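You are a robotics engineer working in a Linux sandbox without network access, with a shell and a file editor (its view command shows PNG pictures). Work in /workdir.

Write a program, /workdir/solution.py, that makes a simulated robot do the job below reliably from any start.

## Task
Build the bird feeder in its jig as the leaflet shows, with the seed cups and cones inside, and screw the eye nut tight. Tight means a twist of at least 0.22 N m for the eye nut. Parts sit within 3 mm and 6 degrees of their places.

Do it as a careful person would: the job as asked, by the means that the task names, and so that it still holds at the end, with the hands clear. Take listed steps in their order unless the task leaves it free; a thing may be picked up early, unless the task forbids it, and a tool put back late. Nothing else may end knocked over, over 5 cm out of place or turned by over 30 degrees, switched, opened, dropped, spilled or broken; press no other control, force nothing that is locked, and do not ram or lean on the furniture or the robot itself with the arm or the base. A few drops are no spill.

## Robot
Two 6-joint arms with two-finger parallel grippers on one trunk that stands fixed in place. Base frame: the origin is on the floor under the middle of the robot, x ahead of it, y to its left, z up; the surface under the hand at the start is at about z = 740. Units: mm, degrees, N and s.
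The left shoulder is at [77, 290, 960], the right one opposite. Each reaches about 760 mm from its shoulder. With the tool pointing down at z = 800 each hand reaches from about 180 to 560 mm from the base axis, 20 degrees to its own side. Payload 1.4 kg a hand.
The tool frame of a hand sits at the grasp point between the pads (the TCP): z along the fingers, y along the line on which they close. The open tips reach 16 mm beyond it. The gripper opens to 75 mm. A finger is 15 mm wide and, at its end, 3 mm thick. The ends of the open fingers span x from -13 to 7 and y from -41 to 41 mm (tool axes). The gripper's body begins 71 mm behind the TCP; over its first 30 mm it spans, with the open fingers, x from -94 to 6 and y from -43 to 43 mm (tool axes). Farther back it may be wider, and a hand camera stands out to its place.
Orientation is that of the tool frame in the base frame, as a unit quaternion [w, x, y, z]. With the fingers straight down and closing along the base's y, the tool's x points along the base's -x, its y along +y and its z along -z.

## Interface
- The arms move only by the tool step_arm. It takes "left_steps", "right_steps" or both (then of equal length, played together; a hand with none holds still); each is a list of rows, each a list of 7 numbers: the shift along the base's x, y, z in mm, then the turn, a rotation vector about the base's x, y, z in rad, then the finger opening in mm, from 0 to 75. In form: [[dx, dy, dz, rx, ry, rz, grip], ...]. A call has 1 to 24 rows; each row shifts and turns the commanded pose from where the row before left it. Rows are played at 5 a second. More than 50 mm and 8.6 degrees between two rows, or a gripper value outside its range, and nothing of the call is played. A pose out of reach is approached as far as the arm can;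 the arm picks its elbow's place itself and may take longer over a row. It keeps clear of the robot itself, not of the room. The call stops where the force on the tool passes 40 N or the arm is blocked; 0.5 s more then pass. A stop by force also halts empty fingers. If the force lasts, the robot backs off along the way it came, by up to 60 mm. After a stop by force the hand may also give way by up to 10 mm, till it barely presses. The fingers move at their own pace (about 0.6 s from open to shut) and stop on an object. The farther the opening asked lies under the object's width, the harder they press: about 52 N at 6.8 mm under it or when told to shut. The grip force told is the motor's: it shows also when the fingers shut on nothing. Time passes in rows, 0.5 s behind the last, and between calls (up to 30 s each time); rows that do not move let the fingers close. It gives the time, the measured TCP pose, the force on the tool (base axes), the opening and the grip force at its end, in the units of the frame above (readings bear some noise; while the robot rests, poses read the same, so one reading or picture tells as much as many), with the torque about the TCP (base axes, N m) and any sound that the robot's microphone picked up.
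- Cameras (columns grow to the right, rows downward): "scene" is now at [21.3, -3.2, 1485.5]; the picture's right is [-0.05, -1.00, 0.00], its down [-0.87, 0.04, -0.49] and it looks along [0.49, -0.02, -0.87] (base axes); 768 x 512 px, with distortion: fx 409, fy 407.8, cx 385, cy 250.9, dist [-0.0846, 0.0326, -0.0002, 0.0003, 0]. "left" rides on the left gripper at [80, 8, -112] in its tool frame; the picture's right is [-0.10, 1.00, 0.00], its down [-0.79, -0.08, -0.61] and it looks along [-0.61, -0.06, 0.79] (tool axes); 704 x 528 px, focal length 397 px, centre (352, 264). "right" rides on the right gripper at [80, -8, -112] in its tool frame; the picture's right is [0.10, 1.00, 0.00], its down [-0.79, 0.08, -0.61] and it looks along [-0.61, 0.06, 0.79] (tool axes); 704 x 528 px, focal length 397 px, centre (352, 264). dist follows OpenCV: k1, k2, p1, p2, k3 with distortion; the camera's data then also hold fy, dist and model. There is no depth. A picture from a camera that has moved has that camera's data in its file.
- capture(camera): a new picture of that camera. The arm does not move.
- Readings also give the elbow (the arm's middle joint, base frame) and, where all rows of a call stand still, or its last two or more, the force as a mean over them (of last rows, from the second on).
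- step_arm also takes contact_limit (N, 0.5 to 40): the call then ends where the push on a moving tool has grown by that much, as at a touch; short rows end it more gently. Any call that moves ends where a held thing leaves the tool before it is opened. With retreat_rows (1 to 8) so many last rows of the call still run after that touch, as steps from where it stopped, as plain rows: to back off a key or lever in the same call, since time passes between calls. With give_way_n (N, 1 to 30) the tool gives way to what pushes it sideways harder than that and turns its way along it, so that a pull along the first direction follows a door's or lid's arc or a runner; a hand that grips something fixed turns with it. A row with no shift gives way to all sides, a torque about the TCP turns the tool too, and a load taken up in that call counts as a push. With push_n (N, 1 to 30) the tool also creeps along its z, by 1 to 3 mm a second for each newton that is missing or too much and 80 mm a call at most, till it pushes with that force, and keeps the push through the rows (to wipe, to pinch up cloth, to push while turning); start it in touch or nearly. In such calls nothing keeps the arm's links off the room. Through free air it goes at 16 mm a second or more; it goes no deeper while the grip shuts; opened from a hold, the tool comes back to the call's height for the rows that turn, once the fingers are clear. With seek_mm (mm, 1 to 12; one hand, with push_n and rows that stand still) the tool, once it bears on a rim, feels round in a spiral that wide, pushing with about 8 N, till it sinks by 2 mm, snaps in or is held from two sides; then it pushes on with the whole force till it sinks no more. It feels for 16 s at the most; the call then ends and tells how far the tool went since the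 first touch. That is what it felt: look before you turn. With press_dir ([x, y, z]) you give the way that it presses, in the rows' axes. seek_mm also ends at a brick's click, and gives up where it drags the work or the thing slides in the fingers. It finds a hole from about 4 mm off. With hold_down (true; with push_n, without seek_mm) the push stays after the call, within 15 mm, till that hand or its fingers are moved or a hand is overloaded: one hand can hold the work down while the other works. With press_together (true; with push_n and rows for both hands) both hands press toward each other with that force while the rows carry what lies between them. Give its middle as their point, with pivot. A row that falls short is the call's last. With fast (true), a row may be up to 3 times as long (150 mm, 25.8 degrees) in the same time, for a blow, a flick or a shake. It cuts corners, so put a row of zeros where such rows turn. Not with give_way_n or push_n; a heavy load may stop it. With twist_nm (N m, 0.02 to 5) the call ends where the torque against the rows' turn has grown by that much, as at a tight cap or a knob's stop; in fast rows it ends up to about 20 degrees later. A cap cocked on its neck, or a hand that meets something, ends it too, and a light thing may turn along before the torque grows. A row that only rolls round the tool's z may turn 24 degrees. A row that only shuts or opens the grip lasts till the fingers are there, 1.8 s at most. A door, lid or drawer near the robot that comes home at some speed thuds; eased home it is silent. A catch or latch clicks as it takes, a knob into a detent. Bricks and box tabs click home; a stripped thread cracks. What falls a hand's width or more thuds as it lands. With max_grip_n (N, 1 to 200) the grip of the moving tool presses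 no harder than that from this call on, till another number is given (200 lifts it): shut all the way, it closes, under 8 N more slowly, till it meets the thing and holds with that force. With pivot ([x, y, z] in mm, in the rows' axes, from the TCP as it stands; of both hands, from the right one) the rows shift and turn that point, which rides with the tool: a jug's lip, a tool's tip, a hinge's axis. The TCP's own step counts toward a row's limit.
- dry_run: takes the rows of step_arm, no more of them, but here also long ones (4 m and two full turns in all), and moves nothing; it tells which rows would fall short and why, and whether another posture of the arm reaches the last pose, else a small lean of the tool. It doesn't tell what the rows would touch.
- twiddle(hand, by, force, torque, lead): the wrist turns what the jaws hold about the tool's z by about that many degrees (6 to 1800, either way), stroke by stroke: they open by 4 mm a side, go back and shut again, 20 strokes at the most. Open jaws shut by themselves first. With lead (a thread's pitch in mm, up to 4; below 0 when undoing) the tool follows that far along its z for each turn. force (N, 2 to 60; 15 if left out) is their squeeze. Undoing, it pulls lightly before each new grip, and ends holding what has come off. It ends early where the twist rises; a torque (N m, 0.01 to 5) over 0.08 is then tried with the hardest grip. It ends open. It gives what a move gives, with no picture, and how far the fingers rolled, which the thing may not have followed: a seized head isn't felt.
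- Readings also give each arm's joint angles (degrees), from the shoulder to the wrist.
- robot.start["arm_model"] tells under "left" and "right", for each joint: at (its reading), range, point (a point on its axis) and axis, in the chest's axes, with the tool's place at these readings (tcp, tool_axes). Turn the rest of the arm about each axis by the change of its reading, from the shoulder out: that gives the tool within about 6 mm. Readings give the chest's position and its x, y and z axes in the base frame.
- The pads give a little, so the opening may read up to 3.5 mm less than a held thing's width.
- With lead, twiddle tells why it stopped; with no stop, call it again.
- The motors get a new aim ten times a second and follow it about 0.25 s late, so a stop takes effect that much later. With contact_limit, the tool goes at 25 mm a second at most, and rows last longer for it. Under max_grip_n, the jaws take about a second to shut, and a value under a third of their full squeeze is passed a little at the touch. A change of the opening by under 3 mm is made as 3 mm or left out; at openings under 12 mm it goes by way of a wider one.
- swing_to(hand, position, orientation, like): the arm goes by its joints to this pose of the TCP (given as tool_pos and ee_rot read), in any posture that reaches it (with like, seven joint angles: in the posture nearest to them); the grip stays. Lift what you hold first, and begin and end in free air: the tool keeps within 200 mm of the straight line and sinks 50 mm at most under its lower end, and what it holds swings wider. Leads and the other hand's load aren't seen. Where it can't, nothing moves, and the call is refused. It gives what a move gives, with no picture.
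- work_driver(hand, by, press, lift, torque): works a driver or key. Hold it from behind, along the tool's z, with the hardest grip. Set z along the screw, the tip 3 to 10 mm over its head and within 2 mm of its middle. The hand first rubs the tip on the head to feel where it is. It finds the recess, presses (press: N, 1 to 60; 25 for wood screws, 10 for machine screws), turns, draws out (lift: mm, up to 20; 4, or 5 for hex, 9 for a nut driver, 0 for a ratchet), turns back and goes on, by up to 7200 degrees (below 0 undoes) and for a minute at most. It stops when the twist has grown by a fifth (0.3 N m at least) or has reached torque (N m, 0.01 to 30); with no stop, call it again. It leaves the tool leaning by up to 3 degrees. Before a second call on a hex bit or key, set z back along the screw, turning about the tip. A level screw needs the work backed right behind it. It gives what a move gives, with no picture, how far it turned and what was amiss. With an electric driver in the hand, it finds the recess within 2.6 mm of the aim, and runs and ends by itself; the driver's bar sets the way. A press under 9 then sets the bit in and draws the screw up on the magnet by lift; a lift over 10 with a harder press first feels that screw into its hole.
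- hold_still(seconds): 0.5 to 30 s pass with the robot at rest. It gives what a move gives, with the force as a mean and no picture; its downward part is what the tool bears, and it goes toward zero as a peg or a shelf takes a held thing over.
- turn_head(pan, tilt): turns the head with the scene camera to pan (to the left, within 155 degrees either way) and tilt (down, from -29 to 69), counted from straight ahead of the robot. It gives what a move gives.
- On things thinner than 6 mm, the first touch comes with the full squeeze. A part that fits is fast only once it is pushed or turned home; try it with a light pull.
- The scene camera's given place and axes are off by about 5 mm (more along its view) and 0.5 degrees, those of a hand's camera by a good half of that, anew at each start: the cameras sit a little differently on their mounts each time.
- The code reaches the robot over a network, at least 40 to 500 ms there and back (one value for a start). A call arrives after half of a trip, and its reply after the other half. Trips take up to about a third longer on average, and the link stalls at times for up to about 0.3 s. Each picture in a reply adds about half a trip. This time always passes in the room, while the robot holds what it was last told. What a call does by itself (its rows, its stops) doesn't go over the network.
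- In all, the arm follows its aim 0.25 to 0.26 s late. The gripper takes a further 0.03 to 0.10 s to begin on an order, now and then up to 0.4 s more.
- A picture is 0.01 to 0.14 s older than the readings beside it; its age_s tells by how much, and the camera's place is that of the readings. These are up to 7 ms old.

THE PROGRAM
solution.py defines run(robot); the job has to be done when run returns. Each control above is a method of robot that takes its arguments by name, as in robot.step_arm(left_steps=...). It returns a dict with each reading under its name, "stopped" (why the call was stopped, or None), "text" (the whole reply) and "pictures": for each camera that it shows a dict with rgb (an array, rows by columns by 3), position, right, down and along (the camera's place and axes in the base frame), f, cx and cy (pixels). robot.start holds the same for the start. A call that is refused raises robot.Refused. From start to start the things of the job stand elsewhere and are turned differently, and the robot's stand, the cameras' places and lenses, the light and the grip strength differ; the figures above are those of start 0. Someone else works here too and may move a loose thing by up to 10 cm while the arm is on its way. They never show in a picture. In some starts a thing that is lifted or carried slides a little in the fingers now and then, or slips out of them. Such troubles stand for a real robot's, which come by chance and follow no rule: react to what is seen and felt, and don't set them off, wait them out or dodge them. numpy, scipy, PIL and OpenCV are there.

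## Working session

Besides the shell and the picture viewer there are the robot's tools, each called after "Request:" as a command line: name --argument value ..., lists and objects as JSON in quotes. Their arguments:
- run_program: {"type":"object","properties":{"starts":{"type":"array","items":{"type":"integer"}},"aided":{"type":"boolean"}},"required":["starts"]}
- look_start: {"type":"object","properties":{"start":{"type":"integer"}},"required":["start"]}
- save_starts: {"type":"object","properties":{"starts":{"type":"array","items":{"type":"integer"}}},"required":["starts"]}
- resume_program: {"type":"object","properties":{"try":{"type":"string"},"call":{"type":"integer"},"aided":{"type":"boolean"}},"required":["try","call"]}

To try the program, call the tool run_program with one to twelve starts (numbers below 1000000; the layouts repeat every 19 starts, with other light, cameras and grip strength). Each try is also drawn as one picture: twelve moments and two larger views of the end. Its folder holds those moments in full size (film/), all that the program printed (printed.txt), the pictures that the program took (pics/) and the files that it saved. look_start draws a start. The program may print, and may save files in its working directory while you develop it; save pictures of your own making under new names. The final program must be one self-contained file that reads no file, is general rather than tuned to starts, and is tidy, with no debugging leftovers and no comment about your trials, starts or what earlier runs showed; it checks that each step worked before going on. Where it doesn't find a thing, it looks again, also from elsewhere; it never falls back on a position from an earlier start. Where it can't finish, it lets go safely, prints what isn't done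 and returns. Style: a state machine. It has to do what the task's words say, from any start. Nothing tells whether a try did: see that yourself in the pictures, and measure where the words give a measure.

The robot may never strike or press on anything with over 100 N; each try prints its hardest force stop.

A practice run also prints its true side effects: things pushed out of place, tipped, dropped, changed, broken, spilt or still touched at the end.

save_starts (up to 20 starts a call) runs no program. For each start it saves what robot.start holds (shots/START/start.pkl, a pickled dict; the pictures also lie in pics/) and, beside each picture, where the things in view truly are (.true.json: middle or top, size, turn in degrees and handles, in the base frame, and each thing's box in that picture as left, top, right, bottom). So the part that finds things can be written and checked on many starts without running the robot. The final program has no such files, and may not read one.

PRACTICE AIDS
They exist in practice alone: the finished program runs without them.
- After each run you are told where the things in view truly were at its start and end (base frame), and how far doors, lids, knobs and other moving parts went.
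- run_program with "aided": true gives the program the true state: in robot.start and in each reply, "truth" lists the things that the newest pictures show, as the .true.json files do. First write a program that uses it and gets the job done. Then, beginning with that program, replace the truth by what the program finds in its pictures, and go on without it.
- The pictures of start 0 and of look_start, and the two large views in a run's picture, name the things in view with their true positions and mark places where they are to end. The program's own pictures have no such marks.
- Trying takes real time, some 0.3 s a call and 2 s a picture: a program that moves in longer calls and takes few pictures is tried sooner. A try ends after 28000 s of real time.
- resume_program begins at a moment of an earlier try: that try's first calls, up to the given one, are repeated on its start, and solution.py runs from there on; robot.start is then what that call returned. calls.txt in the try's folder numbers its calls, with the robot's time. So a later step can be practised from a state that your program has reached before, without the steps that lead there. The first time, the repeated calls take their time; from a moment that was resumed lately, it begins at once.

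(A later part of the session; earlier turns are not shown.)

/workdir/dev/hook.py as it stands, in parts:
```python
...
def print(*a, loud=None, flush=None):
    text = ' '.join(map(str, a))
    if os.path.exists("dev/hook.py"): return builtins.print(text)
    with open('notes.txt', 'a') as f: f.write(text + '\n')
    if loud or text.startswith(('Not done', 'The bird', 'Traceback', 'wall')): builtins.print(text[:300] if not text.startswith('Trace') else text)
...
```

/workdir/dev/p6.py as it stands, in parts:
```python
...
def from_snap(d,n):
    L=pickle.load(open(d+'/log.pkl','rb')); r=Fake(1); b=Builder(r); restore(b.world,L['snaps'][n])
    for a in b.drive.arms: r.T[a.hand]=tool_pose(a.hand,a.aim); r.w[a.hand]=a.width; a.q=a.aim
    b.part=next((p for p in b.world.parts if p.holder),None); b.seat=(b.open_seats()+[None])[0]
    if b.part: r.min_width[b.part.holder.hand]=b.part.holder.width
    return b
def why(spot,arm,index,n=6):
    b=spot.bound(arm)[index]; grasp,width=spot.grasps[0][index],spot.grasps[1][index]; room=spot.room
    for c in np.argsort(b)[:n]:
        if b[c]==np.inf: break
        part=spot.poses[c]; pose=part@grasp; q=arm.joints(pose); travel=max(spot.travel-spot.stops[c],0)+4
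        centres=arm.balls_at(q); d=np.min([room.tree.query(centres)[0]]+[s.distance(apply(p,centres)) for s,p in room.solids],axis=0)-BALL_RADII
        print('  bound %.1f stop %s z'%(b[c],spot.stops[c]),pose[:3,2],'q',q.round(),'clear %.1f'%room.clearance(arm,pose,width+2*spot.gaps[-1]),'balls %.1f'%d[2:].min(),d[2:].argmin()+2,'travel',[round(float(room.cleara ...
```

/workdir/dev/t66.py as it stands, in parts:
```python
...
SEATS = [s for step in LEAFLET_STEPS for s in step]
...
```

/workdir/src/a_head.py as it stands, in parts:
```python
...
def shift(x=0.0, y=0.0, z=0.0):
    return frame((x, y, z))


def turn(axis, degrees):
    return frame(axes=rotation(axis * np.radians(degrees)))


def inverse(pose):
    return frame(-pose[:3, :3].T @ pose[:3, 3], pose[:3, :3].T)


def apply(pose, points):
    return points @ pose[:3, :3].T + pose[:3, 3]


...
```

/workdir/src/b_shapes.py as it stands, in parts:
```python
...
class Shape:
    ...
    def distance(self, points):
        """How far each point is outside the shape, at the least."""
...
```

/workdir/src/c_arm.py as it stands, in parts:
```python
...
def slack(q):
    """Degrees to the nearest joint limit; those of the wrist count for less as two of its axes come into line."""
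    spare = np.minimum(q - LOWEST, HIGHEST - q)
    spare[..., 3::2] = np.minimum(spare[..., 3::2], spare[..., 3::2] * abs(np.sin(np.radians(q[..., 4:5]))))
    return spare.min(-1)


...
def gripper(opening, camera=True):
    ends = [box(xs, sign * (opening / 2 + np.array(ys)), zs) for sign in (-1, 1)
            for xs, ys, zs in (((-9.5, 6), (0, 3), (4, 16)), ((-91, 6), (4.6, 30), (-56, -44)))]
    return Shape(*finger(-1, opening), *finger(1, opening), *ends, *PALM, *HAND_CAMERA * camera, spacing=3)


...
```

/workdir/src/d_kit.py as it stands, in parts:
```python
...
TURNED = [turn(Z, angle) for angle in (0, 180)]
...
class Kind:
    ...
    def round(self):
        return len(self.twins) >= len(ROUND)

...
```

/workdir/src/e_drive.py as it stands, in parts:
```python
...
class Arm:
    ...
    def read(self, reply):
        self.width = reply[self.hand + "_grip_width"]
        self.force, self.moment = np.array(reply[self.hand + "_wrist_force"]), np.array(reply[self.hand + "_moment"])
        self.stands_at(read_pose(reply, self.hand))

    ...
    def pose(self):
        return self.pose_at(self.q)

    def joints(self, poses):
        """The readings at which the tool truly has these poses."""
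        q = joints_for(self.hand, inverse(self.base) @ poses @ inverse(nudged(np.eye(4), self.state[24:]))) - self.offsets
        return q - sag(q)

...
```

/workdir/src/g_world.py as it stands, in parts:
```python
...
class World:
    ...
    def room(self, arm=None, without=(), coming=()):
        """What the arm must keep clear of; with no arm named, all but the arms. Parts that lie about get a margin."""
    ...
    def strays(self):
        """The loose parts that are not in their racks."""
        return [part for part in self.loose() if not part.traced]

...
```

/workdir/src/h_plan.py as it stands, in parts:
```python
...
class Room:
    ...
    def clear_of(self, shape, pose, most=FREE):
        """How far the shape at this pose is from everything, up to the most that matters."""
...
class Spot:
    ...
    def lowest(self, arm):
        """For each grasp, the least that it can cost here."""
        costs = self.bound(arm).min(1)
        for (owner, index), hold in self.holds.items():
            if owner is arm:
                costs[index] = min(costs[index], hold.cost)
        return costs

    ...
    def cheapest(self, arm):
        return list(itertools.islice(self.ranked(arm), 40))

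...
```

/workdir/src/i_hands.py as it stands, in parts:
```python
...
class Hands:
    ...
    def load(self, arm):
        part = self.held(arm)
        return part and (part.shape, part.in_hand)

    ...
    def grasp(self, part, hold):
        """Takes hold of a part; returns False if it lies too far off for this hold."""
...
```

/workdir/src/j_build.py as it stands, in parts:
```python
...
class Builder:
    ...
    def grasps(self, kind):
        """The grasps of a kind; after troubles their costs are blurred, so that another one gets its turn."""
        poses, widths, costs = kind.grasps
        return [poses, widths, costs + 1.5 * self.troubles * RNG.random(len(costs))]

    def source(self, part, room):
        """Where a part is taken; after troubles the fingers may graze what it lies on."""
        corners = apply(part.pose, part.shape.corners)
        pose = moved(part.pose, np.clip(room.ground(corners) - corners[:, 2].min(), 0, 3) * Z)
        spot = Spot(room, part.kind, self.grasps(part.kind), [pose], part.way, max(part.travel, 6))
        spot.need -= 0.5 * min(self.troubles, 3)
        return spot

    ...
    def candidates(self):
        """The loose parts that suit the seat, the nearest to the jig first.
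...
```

```bash
cd /workdir && cat > dev/t80.py <<'EOF'
exec(open('/workdir/dev/p6.py').read())
d='runs/028_start153'
b=from_snap(d,351); w=b.world; arms=b.drive.arms; b.seat=SEATS[10]
parts=b.candidates(); room=w.room(None,[parts[0],*w.strays()])
home=w.kit@b.seat.pose
def near(pose,op):
    g=gripper(op); P=room.points; D=g.distance(apply(inverse(pose),P)); k=D.argmin(); return (round(D[k],1),apply(inverse(w.kit),P[k]).round(),apply(inverse(pose),P[k]).round())
out=[]
for arm in arms:
  for roll in (0,2.5,5):
    G=[(x,depth,lean,f,shift(0,0,-5.2)@turn(X,-roll)@shift(0,0,5.2)@shift(x,0,4)@turn(Y,lean)@flip@shift(2.5-0.2*depth,0,-depth)) for x in range(-60,61,4) for depth in (0,4,8) for lean in range(110,251,5) for f,flip in enumerate(TURNED)]
    S=slack(arm.joints(home@np.array([g[-1] for g in G])))
    res=[]
    for g,s in zip(G,S):
        if s>0 and abs(g[0])<30:
            res.append((room.clear_of(gripper(10),home@g[-1]),s,g))
    res.sort(key=lambda r:-r[0]); print(arm.hand,roll)
    for c,s,g in res[:6]: print('  %.1f sl %.0f'%(c,s),g[:4],(home@g[-1])[:3,2],(home@g[-1])[:3,0],near(home@g[-1],10))
EOF
time python3 dev/t80.py
```

```text
left 0
  -2.9 sl 9 (-16, 8, 230, 1) [ 0.   -0.77 -0.64] [-0.    0.64 -0.77] (np.float32(-2.9), array([54., 72., 86.]), array([   6.,   -8., -101.]))
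  -2.9 sl 7 (-20, 8, 230, 1) [ 0.   -0.77 -0.64] [-0.    0.64 -0.77] (np.float32(-2.9), array([53., 81., 95.]), array([   7.,   -9., -117.]))
  -3.7 sl 19 (-20, 8, 235, 1) [ 0.   -0.82 -0.57] [-0.    0.57 -0.82] (np.float32(-3.7), array([34., 72., 79.]), array([   5.,  -28., -100.]))
  -3.9 sl 9 (-16, 4, 230, 1) [ 0.   -0.77 -0.64] [-0.    0.64 -0.77] (np.float32(-3.9), array([53., 81., 95.]), array([   4.,   -9., -118.]))
  -4.0 sl 10 (-12, 4, 230, 1) [ 0.   -0.77 -0.64] [-0.    0.64 -0.77] (np.float32(-4.0), array([56., 72., 83.]), array([   5.,   -6., -100.]))
  -4.7 sl 19 (-16, 4, 235, 1) [ 0.   -0.82 -0.57] [-0.    0.57 -0.82] (np.float32(-4.7), array([28., 72., 76.]), array([  4., -34., -99.]))
left 2.5
  0.8 sl 8 (-16, 8, 225, 1) [ 0.03 -0.71 -0.71] [ 0.03  0.71 -0.71] (np.float32(0.8), array([51., 80., 96.]), array([  14.,   -7., -113.]))
  -0.3 sl 9 (-12, 4, 225, 1) [ 0.03 -0.71 -0.71] [ 0.03  0.71 -0.71] (np.float32(-0.3), array([51., 80., 96.]), array([  10.,   -7., -114.]))
  -1.5 sl 10 (-12, 8, 225, 1) [ 0.03 -0.71 -0.71] [ 0.03  0.71 -0.71] (np.float32(-1.5), array([20., 72., 92.]), array([   7.,  -38., -103.]))
  -1.5 sl 10 (-8, 0, 225, 1) [ 0.03 -0.71 -0.71] [ 0.03  0.71 -0.71] (np.float32(-1.5), array([51., 80., 96.]), array([   7.,   -7., -116.]))
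  -2.0 sl 5 (-20, 8, 225, 1) [ 0.03 -0.71 -0.71] [ 0.03  0.71 -0.71] (np.float32(-2.0), array([51., 80., 96.]), array([  17.,   -7., -116.]))
  -2.6 sl 11 (-8, 4, 225, 1) [ 0.03 -0.71 -0.71] [ 0.03  0.71 -0.71] (np.float32(-2.6), array([38., 72., 89.]), array([   6.,  -21., -101.]))
left 5
  -0.3 sl 3 (-20, 8, 220, 1) [ 0.07 -0.64 -0.76] [ 0.05  0.77 -0.64] (np.float32(-0.3), array([  3.,   1., 144.]), array([ -67.,  -48., -104.]))
  -0.4 sl 8 (-12, 4, 220, 1) [ 0.07 -0.64 -0.76] [ 0.05  0.77 -0.64] (np.float32(-0.4), array([  3.,   1., 146.]), array([ -75.,  -48., -104.]))
  -0.5 sl 9 (-8, 0, 220, 1) [ 0.07 -0.64 -0.76] [ 0.05  0.77 -0.64] (np.float32(-0.5), array([51., 80., 96.]), array([  16.,   -4., -114.]))
  -0.5 sl 6 (-16, 8, 220, 1) [ 0.07 -0.64 -0.76] [ 0.05  0.77 -0.64] (np.float32(-0.5), array([  3.,   1., 146.]), array([ -71.,  -48., -102.]))
  -0.5 sl 18 (-16, 8, 225, 1) [ 0.06 -0.71 -0.7 ] [ 0.06  0.71 -0.7 ] (np.float32(-0.5), array([  3.,   1., 146.]), array([-80., -48., -96.]))
  -0.5 sl 9 (-12, 8, 220, 1) [ 0.07 -0.64 -0.76] [ 0.05  0.77 -0.64] (np.float32(-0.5), array([  3.,   1., 146.]), array([ -74.,  -48., -100.]))
right 0
  3.2 sl 4 (12, 8, 140, 0) [-0.    0.64 -0.77] [ 0.   -0.77 -0.64] (np.float32(3.2), array([ 17., -72., 101.]), array([  12.,   45., -107.]))
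  2.9 sl 1 (16, 8, 140, 0) [-0.    0.64 -0.77] [ 0.   -0.77 -0.64] (np.float32(2.9), array([ 51., -80.,  96.]), array([  25.,   11., -111.]))
  1.8 sl 6 (8, 4, 140, 0) [-0.    0.64 -0.77] [ 0.   -0.77 -0.64] (np.float32(1.8), array([ 26., -72.,  97.]), array([  11.,   36., -106.]))
  1.5 sl 4 (12, 4, 140, 0) [-0.    0.64 -0.77] [ 0.   -0.77 -0.64] (np.float32(1.5), array([ 51., -80.,  96.]), array([  21.,   11., -113.]))
  1.1 sl 15 (16, 8, 135, 0) [-0.    0.71 -0.71] [ 0.   -0.71 -0.71] (np.float32(1.1), array([ 53., -81.,  95.]), array([  15.,    9., -113.]))
  0.5 sl 8 (4, 0, 140, 0) [-0.    0.64 -0.77] [ 0.   -0.77 -0.64] (np.float32(0.5), array([ 35., -72.,  94.]), array([   9.,   27., -104.]))
right 2.5
  4.7 sl 8 (8, 8, 145, 0) [ 0.03  0.57 -0.82] [ 0.03 -0.82 -0.57] (np.float32(4.7), array([47., -1., 21.]), array([ 7., 15.,  2.]))
  4.6 sl 3 (16, 8, 145, 0) [ 0.03  0.57 -0.82] [ 0.03 -0.82 -0.57] (np.float32(4.6), array([47.,  3., 21.]), array([ 9., 15.,  0.]))
  4.3 sl 6 (12, 8, 145, 0) [ 0.03  0.57 -0.82] [ 0.03 -0.82 -0.57] (np.float32(4.3), array([47., -1., 21.]), array([10., 15., -0.]))
  4.0 sl 8 (8, 4, 145, 0) [ 0.03  0.57 -0.82] [ 0.03 -0.82 -0.57] (np.float32(4.0), array([47., -1., 21.]), array([ 6., 15., -2.]))
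  4.0 sl 10 (4, 4, 145, 0) [ 0.03  0.57 -0.82] [ 0.03 -0.82 -0.57] (np.float32(4.0), array([ 14., -72., 102.]), array([  13.,   44., -108.]))
  3.5 sl 6 (12, 4, 145, 0) [ 0.03  0.57 -0.82] [ 0.03 -0.82 -0.57] (np.float32(3.5), array([ 51., -80.,  96.]), array([  31.,    7., -110.]))
right 5
  1.0 sl 7 (12, 0, 150, 0) [ 0.07  0.5  -0.86] [ 0.05 -0.87 -0.5 ] (np.float32(1.0), array([  3.,   1., 129.]), array([ -50.,   49., -103.]))
  1.0 sl 1 (20, 4, 150, 0) [ 0.07  0.5  -0.86] [ 0.05 -0.87 -0.5 ] (np.float32(1.0), array([  3.,   1., 129.]), array([ -42.,   49., -103.]))
  0.7 sl 0 (-4, 0, 155, 0) [ 0.08  0.42 -0.9 ] [ 0.04 -0.91 -0.42] (np.float32(0.7), array([  3.,   1., 132.]), array([ -56.,   49., -103.]))
  0.7 sl 9 (8, 0, 150, 0) [ 0.07  0.5  -0.86] [ 0.05 -0.87 -0.5 ] (np.float32(0.7), array([  3.,   1., 132.]), array([ -55.,   49., -104.]))
  0.7 sl 4 (16, 4, 150, 0) [ 0.07  0.5  -0.86] [ 0.05 -0.87 -0.5 ] (np.float32(0.7), array([  3.,   1., 132.]), array([ -47.,   49., -104.]))
  0.6 sl 4 (16, 0, 150, 0) [ 0.07  0.5  -0.86] [ 0.05 -0.87 -0.5 ] (np.float32(0.6), array([ 51., -80.,  96.]), array([  43.,    4., -113.]))
real	0m13.556s
user	0m22.642s
sys	0m0.316s
```

```bash
cd /workdir && cat > dev/t81.py <<'EOF'
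exec(open('/workdir/dev/p6.py').read())
import glob
for d in sorted(glob.glob('runs/02[78]_*')):
    L=pickle.load(open(d+'/log.pkl','rb')); k=L['looks'][-1]; n=int(d.split('start')[1])
    print(n,n%19,'far by',[ (k['kit'][:2,3]-a[4][18:20]-JS[n%19]).round() for a in k['arms'].values()])
d='runs/028_start149'
L=pickle.load(open(d+'/log.pkl','rb')); print(sorted(L['snaps'])[-8:])
b=from_snap(d,654); w=b.world; arms=b.drive.arms
part=b.candidates()[0]; print(inverse(w.kit)@part.pose, w.kit[:3,3])
room=w.room(None,[part,*w.strays()]); s=b.source(part,room)
for arm in arms:
    lo=s.lowest(arm); print(arm.hand,np.isfinite(lo).sum())
    for i in np.argsort(lo+s.grasps[2])[:8]:
        print(arm.hand,i,s.grasps[1][i],s.grasps[0][i][:3,3]); why(s,arm,i,1)
    for c,h in s.cheapest(arm)[:14]: print('  %.1f'%c,'w',h.width,h.grasp[:3,3],h.pose[:3,2],h.pose[:3,1],'stop',h.stop,arm.joints(h.pose).round())
EOF
time python3 dev/t81.py
```

```text
136 3 far by [array([-14.,  -0.]), array([-6., -3.])]
137 4 far by [array([-5.,  3.]), array([-4.,  5.])]
138 5 far by [array([-8., -2.]), array([-6., -7.])]
139 6 far by [array([-11.,   2.]), array([-19.,   4.])]
140 7 far by [array([-1.,  2.]), array([-7., -3.])]
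141 8 far by [array([5., 3.]), array([-0.,  2.])]
142 9 far by [array([-1., -0.]), array([-11.,   1.])]
143 10 far by [array([-1.,  2.]), array([-8.,  1.])]
144 11 far by [array([-11.,   5.]), array([-5., -1.])]
145 12 far by [array([ 17., -12.]), array([ 3., -1.])]
146 13 far by [array([8., 7.]), array([ 4., -6.])]
147 14 far by [array([ 5., -2.]), array([4., 1.])]
148 15 far by [array([-3.,  0.]), array([-10.,  -0.])]
149 16 far by [array([-19.,  -4.]), array([-8., -1.])]
150 17 far by [array([13.,  1.]), array([-6.,  4.])]
151 18 far by [array([-8., -5.]), array([-21.,   2.])]
152 0 far by [array([2., 8.]), array([-0.,  4.])]
153 1 far by [array([ 9., -0.]), array([9., 2.])]
154 2 far by [array([0., 0.]), array([14., -0.])]
157 5 far by [array([-8., -0.]), array([-11.,  -2.])]
159 7 far by [array([-0.,  1.]), array([-10.,  -3.])]
163 11 far by [array([-8.,  9.]), array([-8.,  1.])]
164 12 far by [array([ 17., -11.]), array([-0.,  1.])]
165 13 far by [array([ 0., -3.]), array([ 5., -6.])]
[695, 706, 708, 719, 721, 732, 734, 745]
[[  0.95   0.3   -0.01  71.84]
 [ -0.3    0.95  -0.   324.91]
 [  0.     0.01   1.   -21.49]
 [  0.     0.     0.     1.  ]] [439.75 -28.53 778.  ]
left 231
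left 20 30 [-2.3  0.  12.7]
  bound 0.9 stop 0 z [ 0.17 -0.05 -0.98] q [  1.  49.  83.  35.  88. -17.] clear 2.3 balls 20.8 12 travel [2.7, 4.6, 9.3] False
left 25 30 [ 2.3  0.  12.7]
  bound 0.9 stop 0 z [ 0.17 -0.05 -0.98] q [  1.  49.  83.  35.  88. -17.] clear 2.3 balls 20.8 12 travel [2.7, 4.6, 9.3] False
left 27 30 [ 3.43  0.   12.2 ]
  bound 1.0 stop 0 z [ 0.33 -0.1  -0.94] q [ -0.  41.  98.  18.  85. -18.] clear 1.4 balls 52.7 12 travel [1.7, 6.1, 10.1] False
left 18 30 [-3.43  0.   12.2 ]
  bound 1.0 stop 0 z [ 0.33 -0.1  -0.94] q [ -0.  41.  98.  18.  85. -18.] clear 1.4 balls 52.7 12 travel [1.7, 6.1, 10.1] False
left 69 30 [ 2.23  0.   15.76]
  bound 0.9 stop 0 z [ 0.17 -0.05 -0.98] q [  1.  49.  83.  35.  88. -17.] clear 2.6 balls 20.8 12 travel [2.8, 7.4, 12.2] False
left 64 30 [-2.23  0.   15.76]
  bound 0.9 stop 0 z [ 0.17 -0.05 -0.98] q [  1.  49.  83.  35.  88. -17.] clear 2.6 balls 20.8 12 travel [2.8, 7.4, 12.2] False
left 22 30 [-1.1  0.  13. ]
  bound 1.2 stop 0 z [ 0.01  0.   -1.  ] q [  2.  59.  65.  53.  91. -17.] clear -9.2 balls -9.2 12 travel [-9.2, -9.0, -4.0] False
left 23 30 [ 1.1  0.  13. ]
  bound 1.2 stop 0 z [ 0.01  0.   -1.  ] q [  2.  59.  65.  53.  91. -17.] clear -9.2 balls -9.2 12 travel [-9.2, -9.0, -4.0] False
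right 0
right 0 30 [ 1.1  0.  -1. ]
right 1 30 [-1.1  0.  -1. ]
right 2 30 [-0.13  0.   -1.08]
right 3 30 [-2.3  0.  -0.7]
right 4 30 [-1.36  0.   -0.95]
right 5 30 [-3.43  0.   -0.2 ]
right 6 30 [-2.55  0.   -0.61]
right 7 30 [-4.45  0.    0.49]
real	0m4.954s
user	0m6.592s
sys	0m0.208s
```

```bash
cd /workdir && sed -n '1,5p;140,215p' runs/028_start159/notes.txt | cut -c1-330; echo ---157; sed -n '68,84p' runs/028_start157/notes.txt | cut -c1-300; echo ---150;  sed -n '128,146p' runs/028_start150/notes.txt | cut -c1-300
```

```text
      look l#18 d12.5/4.0
      look l#20 d1.7/0.4
      look r#22 d8.6/2.8
      look r#24 d1.6/0.4
      look l#26 d0.7/0.4
   hover [ -2.    1.3 -19.4] tilt [ 0.1 -0.4  0.1] F [-0.8  0.1 -0.3]
   down  [-0.4 -0.1 -6.9] tilt [ 0.  -0.3 -0.1] F [ 3.7  1.5 -1.3]
      look r#266 d1.2/0.1 l#267 d0.5/0.1 | [-0.8  0.4 -1.   0.  -0.1  0. ] s0.47
   seen  [ 0.4  0.3 -6. ] tilt [ 0.  -0.4 -0.2] F [ 3.7  1.5 -1.3]
   push 0 [1.1 1.4 0.1] tilt [-0.4 -0.  -0.1] F [2.1 0.  4.4]
   home  [0.4 0.9 1.1] tilt [-0.2 -0.2  0. ] F [-1.1 -0.6  6.2]
      look r#273 d1.8/0.2 l#274 d0.5/0.1 | [ 0.8 -1.2  1.1 -0.6 -0.1  0. ] s0.56
   END   [ 0.3  0.  -0.2] tilt [ 0.1 -0.2 -0. ] F [-3.  -1.  -0.9]
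Put in: cone.
   == take cone [-189 -390  -29] for 7 call 275 cost 1.3 right g [ 1.3  0.  26. ] z [-0.  0. -1.] [ 0. -0. -1.] stop 0 sl 28  1s
      look r#277 d2.5/0.2 | [-0.2 -0.5  0.1  0.  -0.  -0. ] s0.72
      look r#280 d1.8/0.4 | [-1.2 -0.1 -0.2  0.  -0.6 -0. ] s0.56
      look r#282 d1.2/0.4 | [0. 0. 0. 0. 0. 0.] s0.00
Trouble: the cone is not seen where it should be.
      look l#290 d0.4/0.1
      look l#292 d0.6/0.1
      look r#294 d1.9/0.4
      look r#296 d0.5/0.1
   survey [(' beam', 5.0, 20, -405, -18, 0), ('board', 4.6, -63, 474, -37, 1), ('pacer', 3.9, -116, -257, -22, 1), ('e nut', 2.8, -115, -355, -29, 0), ('cone', 2.4, -190, -391, -29, 2)] missing [] 0s
   == take cone [-190 -391  -29] for 7 call 296 cost 3.0 right g [-1.3  0.  26. ] z [-0.  0. -1.] [-0.  0. -1.] stop 0 sl 28  1s
      look r#299 d1.8/0.3 | [ 0.4  0.1  0.  -0.1  0.3  0.1] s0.60
      look r#301 d1.5/0.3 | [0. 0. 0. 0. 0. 0.] s0.00
Trouble: the cone is not seen where it should be.
      look l#309 d0.3/0.1
      look l#311 d0.7/0.2
      look r#313 d1.8/0.3
      look r#315 d0.7/0.1
   survey [(' beam', 5.0, 20, -405, -18, 0), ('board', 4.6, -63, 474, -37, 1), ('pacer', 3.9, -116, -257, -22, 1), ('e nut', 2.8, -115, -355, -29, 0), ('cone', 2.4, -190, -391, -29, 2)] missing [] 0s
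   == take cone [-190 -391  -29] for 7 call 315 cost 4.7 right g [-1.3  0.  26. ] z [-0.  0. -1.] [-0.  0. -1.] stop 0 sl 28  0s
      look r#318 d1.4/0.3
      look r#320 d0.9/0.1
      look r#322 d0.9/0.2
      look r#324 d0.8/0.1
      look r#326 d0.6/0.1 | [0. 0. 0. 0. 0. 0.] s0.00
Trouble: the cone is not seen where it should be.
      look l#334 d0.5/0.3
      look l#336 d0.6/0.2
      look r#338 d1.5/0.4
      look r#340 d0.4/0.1
   survey [(' beam', 5.0, 20, -405, -18, 0), ('board', 4.6, -63, 474, -37, 1), ('pacer', 3.9, -116, -257, -22, 1), ('e nut', 2.8, -115, -355, -29, 0), ('cone', 2.4, -190, -391, -29, 2)] missing [] 0s
   == take cone [-190 -391  -29] for 7 call 340 cost 6.9 right g [ 1.3  0.  26. ] z [-0.  0. -1.] [ 0. -0. -1.] stop 0 sl 28  1s
      look r#343 d1.2/0.2 | [-0.1 -0.3 -0.   0.2  0.  -0.2] s0.60
      look r#345 d1.3/0.3 | [0. 0. 0. 0. 0. 0.] s0.00
Trouble: the cone is not seen where it should be.
      look l#353 d0.2/0.1
      look l#355 d0.5/0.2
      look r#357 d1.4/0.3
      look r#359 d0.4/0.1
   survey [(' beam', 5.0, 20, -405, -18, 0), ('board', 4.6, -63, 474, -37, 1), ('pacer', 3.9, -116, -257, -22, 1), ('e nut', 2.8, -115, -355, -29, 0), ('cone', 2.4, -190, -391, -29, 2)] missing [] 0s
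   == take cone [-190 -391  -29] for 7 call 359 cost 7.4 right g [-2.1  0.  22. ] z [-0.  0. -1.] [-0.  0. -1.] stop 0 sl 28  1s
      look r#362 d1.3/0.2 | [ 0.1  0.1 -0.   0.1  0.2  0.1] s0.63
      look r#364 d1.1/0.3 | [0. 0. 0. 0. 0. 0.] s0.00
Trouble: the cone is not seen where it should be.
      look l#372 d0.5/0.2
      look l#374 d0.3/0.1
      look r#376 d1.4/0.3
      look r#378 d0.5/0.1
   survey [(' beam', 5.0, 20, -405, -18, 0), ('board', 4.6, -63, 474, -37, 1), ('pacer', 3.9, -116, -257, -22, 1), ('e nut', 2.8, -115, -355, -29, 0), ('cone', 2.4, -190, -391, -29, 2)] missing [] 0s
   == take cone [-190 -391  -29] for 7 call 378 cost 8.6 right g [ 1.3  0.  26. ] z [-0.  0. -1.] [ 0. -0. -1.] stop 0 sl 28  0s
      look r#381 d1.0/0.3 | [-0.6  0.2 -0.1 -0.3 -0.4 -0. ] s0.60
      look r#383 d1.2/0.3 | [0. 0. 0. 0. 0. 0.] s0.00
Trouble: the cone is not seen where it should be.
      look l#391 d0.2/0.2
      look l#393 d0.6/0.2
      look r#395 d1.0/0.4
      look r#397 d0.3/0.0
   survey [(' beam', 5.0, 20, -405, -18, 0), ('board', 4.6, -63, 474, -37, 1), ('pacer', 3.9, -116, -257, -22, 1), ('e nut', 2.8, -115, -355, -29, 0), ('cone', 2.4, -190, -391, -29, 2)] missing [] 0s
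   == take cone [-190 -391  -29] for 7 call 397 cost 12.6 right g [ 0.8  0.  26.1] z [-0.3  0.2 -0.9] [ 0.3 -0.2 -0.9] stop 0 sl 19  0s
      look r#400 d1.5/0.1 | [ 1.3 -0.2  0.1  0.2  0.4 -0. ] s0.70
      look r#402 d1.3/0.2 | [-0.2 -0.   0.   0.1 -0.1 -0.1] s0.50
   shut [-0.5  0.5  0.1  0.1  0.1  0.1] 34.6 37 [-0.1 -0.4  0.3]
      look r#407 d0.7/0.2 | [ 0.1 -0.7 -0.3 -0.1  0.3  0. ] s0.48
   -- fit cone [-180 -396   32] for 7 call 407 cost 5.2 right g [-0.2  0.5 26.2] z [-0.3  0.2 -0.9] [ 0.3 -0.2 -0.9] stop 0 sl 18  0s
      look r#412 d2.7/0.6 l#413 d1.9/0.3 | [-0.1  3.2  1.4  0.4 -0.3  0.2] s0.49
      look r#416 d0.6/0.3 l#417 d0.8/0.2 | [ 0.1  0.2 -0.3  0.1 -0.2 -0.1] s0.48
   hover [  0.   -0.9 -16.5] tilt [ 0.2 -0.  -0.4] F [ 0.5  1.2 -1.2]
---157
   home  [-0.2  0.6  3.3] tilt [ 0.1 -0.8  0.1] F [-2.  -1.2  0.4]
      look l#137 d1.5/0.4 r#138 d0.5/0.0 | [-0.2 -0.4 -0.4  0.2 -0.8  0.3] s0.84
   END   [-0.   0.2  2.1] tilt [-0.2 -1.3  0.2] F [ 0.9 -0.1 -1.6]
Put in: perch.
   == take cone [-158   51  -30] for 3 call 139 cost 3.2 right g [ 0.2  0.  26.1] z [-0.2  0.1 -1. ] [-0.2  0.  -1. ] stop 0 sl 26 BLOCKER 8s
      look r#141 d1.2/0.2 | [-0.5 -0.3 -0.   0.  -0.  -0.1] s0.48
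      look r#145 d1.8/0.6 | [0. 0. 0. 0. 0. 0.] s0.15
Trouble: the cone is not seen where it should be.
      look l#153 d1.2/0.1
      look l#155 d1.0/0.2
      look r#157 d0.7/0.3
      look r#159 d0.7/0.2
   survey [('board', 5.5, 120, 439, -38, 1), (' beam', 4.2, 41, -358, -8, 1), ('pacer', 3.8, -136, -270, -23, 5), ('d cup', 3.5, -149, 369, -30, 1), ('d cup', 3.3, -74, 486, -38, 2), ('cone', 3.0, -170, -67, -31, 1), ('e nut', 2.7, -29, -428, -24, 105), ('cone', 3.8, -126, -2, -30, 6)] missing [] 1s
   == take perch [-128  268  -17] for 3 call 159 cost 10.1 left g [  8.8   0.  -15. ] z [ 0.1  0.  -1. ] [ 0.1  0.  -1. ] stop 9 sl 43  2s
      look l#162 d0.6/0.2 | [-0.1  0.1  0.2 -0.  -0.1 -0. ] s0.90
      look l#164 d0.6/0.2 | [ 0.  -0.   0.1 -0.1 -0.   0. ] s0.89
   shut [-0.1 -0.1  0.5 -0.   0.  -0.1] 9.0 10 [-0.2  1.1  0.9]
---150
   push 0 [-0.1 -1.1 -0.1] tilt [ 0.1 -0.1  0.2] F [ 2.2 -0.7  4.8]
   home  [-1.  -0.3  0.4] tilt [-0.  -0.2  0.1] F [-0.6  1.3  5.5]
      look l#265 d0.9/0.2 r#266 d0.5/0.2 | [-0.1  0.6 -0.   0.5  0.1  0. ] s0.88
   END   [-0.6 -0.  -0. ] tilt [-0.4 -0.  -0. ] F [ 1.4 -0.7 -0.1]
Put in: seed cup.
   == take seed cup [-76 485 -40] for 5 call 267 cost 2.8 left g [-0.5  0.  36. ] z [ 0.1 -0.2 -1. ] [ 0.1  0.1 -1. ] stop 0 sl 25  3s
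      look l#269 d0.7/0.1 | [-2.3 -0.4  0.2  0.4  0.2  0.3] s0.88
      look l#272 d1.2/0.2 | [0. 0. 0. 0. 0. 0.] s0.14
Trouble: the seed cup is not seen where it should be.
      look l#280 d1.1/0.3
      look l#282 d0.7/0.2
      look r#284 d0.5/0.3
      look r#286 d0.5/0.1
   survey [('board', 5.8, 102, 450, -34, 3), (' beam', 3.8, 41, -358, -8, 0), ('pacer', 3.7, -30, -428, -31, 2), ('cone', 2.7, -161, 374, -30, 0), ('e nut', 2.6, -128, -408, -15, 106), ('cone', 2.3, -175, -292, -30, 2), ('d cup', 4.7, -14, 466, -37, 3)] missing [] 1s
   == take seed cup [-14 466 -37] for 5 call 286 cost 4.3 left g [ 0.5  0.  36. ] z [ 0.1 -0.1 -1. ] [ 0.1  0.1 -1. ] stop 0 sl 25  2s
      look l#288 d1.6/0.3 | [ 0.3  0.  -0.1 -0.4  0.3  0.4] s0.76
      look l#291 d1.0/0.2 | [-1.3  0.3  0.1  0.5 -0.  -0.2] s0.87
      look l#293 d0.6/0.2 | [ 0.3  0.   0.   0.3 -0.  -0. ] s0.86
   shut [-0.7  0.1  0.1 -0.1 -0.3  0.2] 29.3 30 [ 0.2 -0.9  0. ]
```

```bash
cd /workdir && echo ---151; sed -n '334,352p' runs/028_start151/notes.txt | cut -c1-260; echo ---163; sed -n '388,402p' runs/028_start163/notes.txt | cut -c1-260; echo ---154;  sed -n '355,372p;412,470p' runs/028_start154/notes.txt | cut -c1-260
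```

```text
---151
   END   [-0.2 -0.2 -0.5  0.4 -0.2 -0.1] tilt [ 0.2  0.3 -0.2] F [ 0.5 -0.1 -2.1]
Put in: roof slat.
   == take roof slat [ 40 202 -18] for 14 call 577 cost 8.6 left g [ 9.9  0.  -8.4] z [ 0.8 -0.  -0.6] [-0.2 -0.8 -0.6] stop 0.0 sl 11  1s
      look l#580 d0.4/0.3 | [ 1.1  0.  -0.1  0.1 -0.1  0.1] s0.80
      look l#582 d0.9/0.0 | [ 0.4 -0.  -0.1  0.   0.  -0.1] s0.76
   shut [ 0.8 -1.1 -0.3  0.2 -0.1  0.1] 31.0 32 [ 0.7 -0.5  0. ]
      look l#586 d0.5/0.2 | [ 0.   0.8 -0.  -0.1  0.2  0.2] s0.75
   -- fit roof slat [ 42 204  12] for 14 call 586 cost 4.8 left g [-9.3  0.   8.7] z [ 0.8 -0.  -0.6] [-0.2 -0.8 -0.6] stop 0.0 sl 11  0s
   [588] OUT OF REACH
Trouble: a pose was out of reach.
   -- fit roof slat [ 59   0 125] for 14 call 589 cost 5.5 left g [-9.3  0.   8.7] z [-0.2 -0.8 -0.6] [-0.2 -0.8 -0.6] stop 0.0 sl 11  0s
      look l#591 d1.7/0.1 r#592 d2.1/0.4 | [-1.3  0.8 -0.3  0.   0.   0. ] s0.88
   [593] OUT OF REACH
Trouble: a pose was out of reach.
   -- set_down roof slat [ 58   2 124] for 14 call 595 cost 14.9 left g [-9.2  0.   8.8] z [-0.2 -0.8 -0.6] [ 0.  -0.8 -0.6] stop 3 sl 45  0s
      look l#598 d2.4/0.1 | [-2.4 -0.5  0.3 -0.1  0.2 -0.2] s0.80
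      look l#600 d1.2/0.3 | [-1.1  0.1 -0.4  0.2 -0.1  0. ] s0.82
      look l#606 d1.5/0.4 | [ 1.1 -3.4  0.2  0.   0.1  0.1] s0.78
   == take roof slat [ 40 262 -18] for 14 call 607 cost 11.7 left g [ 9.3 -0.  -9.5] z [ 0.8 -0.  -0.6] [-0.2 -0.8 -0.6] stop 0.0 sl 12  0s
---163
   == take eye nut [ -39 -422  -23] for 19 call 668 cost 9.0 right g [ 0.  13.   7.1] z [-0.1  0.1 -1. ] [ 1.  0. -0.] stop 0 sl 6  1s
      look r#671 d0.7/0.1 | [ 1.7 -0.6 -0.2 11.1 -1.9  2.8] s0.65
   == take eye nut [ -38 -422  -24] for 19 call 671 cost 8.9 right g [ 0.  13.   7.1] z [-0.1  0.3 -0.9] [ 1.  0. -0.] stop 0 sl 6  1s
      look r#674 d1.2/0.2 | [-0.1 -1.4 -3.  13.   1.9 -1.8] s0.65
Trouble: no way was found to take the eye nut.
      look l#683 d1.4/0.1
      look l#685 d0.8/0.1
      look r#687 d0.3/0.1
      look r#689 d0.5/0.1
   survey [('e nut', 2.8, -38, -424, -27, 91)] missing [] 0s
   == take eye nut [ -38 -424  -27] for 19 call 689 cost 13.1 right g [ -6.5 -11.3   7.1] z [-0.  0. -1.] [1. 0. 0.] stop 0 sl 6  1s
      look r#692 d1.4/0.3 | [ 0.8  0.7 -1.2 -1.5 -1.1 -0.2] s0.65
      look r#694 d0.7/0.2 | [-0.2  0.1 -0.2 -1.3 -0.4 -0.1] s0.69
   shut [-2.5 -1.4  1.6  0.3 -0.6 -0. ] 18.6 21 [-3.  -0.2  2.8]
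      look r#701 d0.9/0.2 | [ 1.2  0.  -0.2 -0.4  0.4 -0.2] s0.74
---154
   == take roof slat [ 40 322 -18] for 16 call 607 cost 12.0 left g [40.1 -0.  14.1] z [ 0.2 -0.  -1. ] [ 0.2 -0.2 -1. ] stop 4.6 sl 24  3s
      look l#610 d0.3/0.0 | [ 0.4  0.2 -0.2  0.  -0.1  0.1] s0.89
      look l#612 d0.2/0.1 | [ 0.  -0.1  0.   0.  -0.1 -0. ] s0.88
   shut [ 0.8  0.3  0.2  0.1  0.1 -0.1] 30.7 32 [-0.2 -0.1  1.1]
   [616] stopped: stopped in row 7 (left hand): the held thing left the tool; the commanded pose is now the measured one
Trouble: stopped in row 7 (left hand): the held thing left the tool; the commanded pose is now the measured one.
   -- fit roof slat [ 40 322  14] for 16 call 618 cost 9.7 left g [-39.4  -0.   14.5] z [ 0.2  0.  -1. ] [ 0.2 -0.2 -1. ] stop 4.6 sl 24  0s
Trouble: the roof slat has slipped out.
      look l#628 d1.7/0.2
      look l#630 d1.1/0.2
      look r#632 d1.4/0.2
      look r#634 d1.3/0.3
   survey [('board', 6.0, 40, 438, -28, 7), ('pacer', 3.4, -55, -406, -25, 1), ('e nut', 2.0, 34, -425, -27, 105), (' slat', 4.3, 38, 322, -20, 3)] missing [] 2s
   == take roof slat [ 38 322 -20] for 16 call 634 cost 16.3 left g [40.1 -0.  14.1] z [ 0.2  0.1 -1. ] [ 0.2 -0.2 -1. ] stop 4.6 sl 24  4s
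      look l#636 d0.4/0.1 | [-0.5  0.2 -0.7  4.2 -1.2 -0.2] s0.83
      look l#639 d0.3/0.1 | [-0.4 -0.4  2.9 -0.8  1.4  0.3] s0.82
      look l#641 d0.6/0.1 | [ 0.3 -0.2 -0.2 -5.1 -0.3 -0. ] s0.89
   shut [ 0.1  0.1 -0.1  0.2 -0.1  0.2] 30.9 32 [0.1 0.2 0.2]
      look r#717 d0.9/0.3 | [ 0.1  0.3  0.1  0.1 -0.3  0.2] s0.85
      look r#720 d0.3/0.2 | [-1.1  0.3  0.8  0.3 -0.5 -0. ] s0.83
      look r#722 d0.4/0.3 | [-0.1  0.   0.2  0.1 -0.2  0. ] s0.84
   shut [ 0.9 -0.6 -0.2  0.3  0.1 -0.1] 19.2 22 [-0.6  0.1  0.4]
      look r#726 d1.4/0.1 | [ 1.   4.2  1.7  0.3 -0.1  0. ] s0.77
   -- fit spacer [ -55 -401    7] for 18 call 726 cost 4.9 right g [ 3.4  5.9 10.4] z [-0.   0.2 -1. ] [-0.   0.2 -1. ] stop 6 sl 6  0s
   [728] stopped: stopped in row 9 (right hand): the held thing left the tool; the commanded pose is now the measured one
   [728] heard: thud
stopped in row 9 (right hand): the held thing left the
Trouble: stopped in row 9 (right hand): the held thing left the tool; the commanded pose is now the measured one.
      look l#734 d0.9/0.2
      look l#736 d0.8/0.1
      look r#738 d1.0/0.2
      look r#740 d0.8/0.2
   survey [('e nut', 2.0, 34, -425, -27, 105), ('pacer', 3.2, 55, -322, -24, 1)] missing [] 1s
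   == take spacer [  55 -322  -24] for 18 call 740 cost 14.4 right g [ -4.4  -0.  -12.3] z [ 0.3  0.1 -0.9] [ 0.3  0.2 -0.9] stop 6 sl 29  3s
      look r#742 d1.4/0.2 | [-0.2  0.   0.  -0.  -0.   0. ] s0.85
      look r#745 d0.9/0.3 | [ 0.8  1.2  0.2  0.1 -0.1 -0.2] s0.81
      look r#747 d0.9/0.2 | [ 0.3  0.1  0.1  0.  -0.1 -0.1] s0.77
   shut [ 0.3  0.   0.5 -0.1 -0.2 -0.1] 19.5 22 [0.3 0.7 0.8]
      look r#751 d0.7/0.1 | [-0.7  0.7  0.5  0.1 -0.2  0.1] s0.65
   -- fit spacer [  56 -321   14] for 18 call 751 cost 4.8 right g [ 3.  -0.8 13. ] z [ 0.3  0.1 -0.9] [ 0.2  0.2 -0.9] stop 0 sl 27  0s
      look r#754 d1.9/0.1 l#755 d1.7/0.2 | [ 0.5 -1.2  2.2 -0.2  0.2  0.1] s0.65
      look r#757 d1.1/0.2 l#758 d0.9/0.2 | [ 0.6 -1.3  0.4 -0.2  0.2 -0.1] s0.63
   hover [ -0.2   1.  -23.7] tilt [-0.  -0.3 -0. ] F [0.4 1.  0.3]
   down  [  0.5   0.6 -13.5] tilt [-0.1  0.1 -0.1] F [2.9 1.9 0. ]
      look r#761 d1.6/0.3 l#762 d0.8/0.1 | [ 0.8 -1.3 -0.6 -0.2  0.4 -0.2] s0.65
   seen  [ -0.   -0.7 -12.9] tilt [0.1 0.5 0.1] F [2.9 1.9 0. ]
   push 0 [-0.1  0.5 -0.1] tilt [-0.1 -0.3 -0.1] F [-0.9 -0.7  2.3]
   home  [ 0.1  0.8 -0.1] tilt [-0.  -0.  -0.1] F [-2.  -1.   4.9]
      look r#768 d0.9/0.2 l#769 d0.8/0.2 | [ 0.1 -1.4  0.1  0.2  0.3 -0. ] s0.79
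   END   [-0.3 -0.2 -1. ] tilt [-0.2  0.2  0. ] F [-0.1  0.  -1.2]
Put in: spacer.
   == take eye nut [  34 -425  -27] for 19 call 770 cost 24.1 right g [ 0.  13.3 24.2] z [ 0.1 -0.1 -1. ] [ 0.1 -0.  -1. ] stop 0 sl 42 RELAY 17s
      look r#772 d2.1/0.2 | [-0.7  1.1  0.6 10.4 -5.1 -6.7] s0.58
   == take eye nut [  33 -424  -26] for 19 call 772 cost 14.5 right g [ -0.  -11.3   0.6] z [ 0.3 -0.  -1. ] [ 0.1 -0.2 -1. ] stop 0 sl 28 RELAY 17s
      look r#775 d1.8/0.1 | [ -0.4   0.1   1.  -13.2   8.    5.2] s0.68
   == take eye nut [  33 -424  -25] for 19 call 777 cost 21.5 right g [ -0.  -12.3  22. ] z [ 0.2 -0.2 -1. ] [ 0.1 -0.2 -1. ] stop 0 sl 33 RELAY 17s
      look r#780 d2.8/0.3 | [-0.5  0.   0.6  5.6 -4.2 -1.3] s0.69
      look r#782 d1.2/0.2 | [-0.2  0.2  0.3 -0.5  0.3  0. ] s0.60
   shut [ 2.1  0.3  0.5 -0.1  0.4 -0. ] 5.5 32 [ 2.6 -0.4  5.8]
Trouble: the fingers missed the eye nut.
      look l#796 d1.0/0.1
      look l#798 d0.6/0.1
      look r#800 d0.6/0.1
      look r#802 d1.1/0.1
      look r#804 d1.6/0.3
      look r#806 d1.2/0.2
      look r#808 d1.3/0.2
   survey [('e nut', 1.7, 22, -441, -24, 105)] missing [] 31s
   == take eye nut [  22 -441  -24] for 19 call 808 cost 16.6 right g [ 0.  10.  -1.3] z [ 0.4 -0.  -0.9] [ 0.4  0.2 -0.9] stop 0 sl 28 RELAY 14s
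      look r#810 d1.3/0.1 | [ 0.  -0.4 -0.4 -0.1  0.   0.4] s0.65
      look r#813 d1.7/0.1 | [ 0.   0.4  0.5 -0.7 -0.2 -0.4] s0.65
      look r#815 d1.4/0.1 | [-0.2  0.2  0.2 -1.1  0.1  1.5] s0.67
   shut [-0.5  0.5 -1.2  0.1  0.1  0.2] 19.8 21 [ 0.6 -0.8  1.3]
      look r#820 d0.6/0.2 | [ 0.4  0.5  0.8  0.2 -0.3  0.1] s0.68
   -- set_down eye nut [  22 -440    6] for 19 call 820 cost 20.4 right g [ 0.1  8.6 -1.6] z [ 0.4 -0.1 -0.9] [ 0.2  0.4 -0.9] stop 0 sl 14 RELAY 14s
      look r#822 d0.9/0.3 | [ 0.  -1.1  0.2 -0.5  0.2 -0.2] s0.72
      look r#824 d1.4/0.2 | [-1.1 -1.3  0.3  0.1  0.  -0. ] s0.68
```

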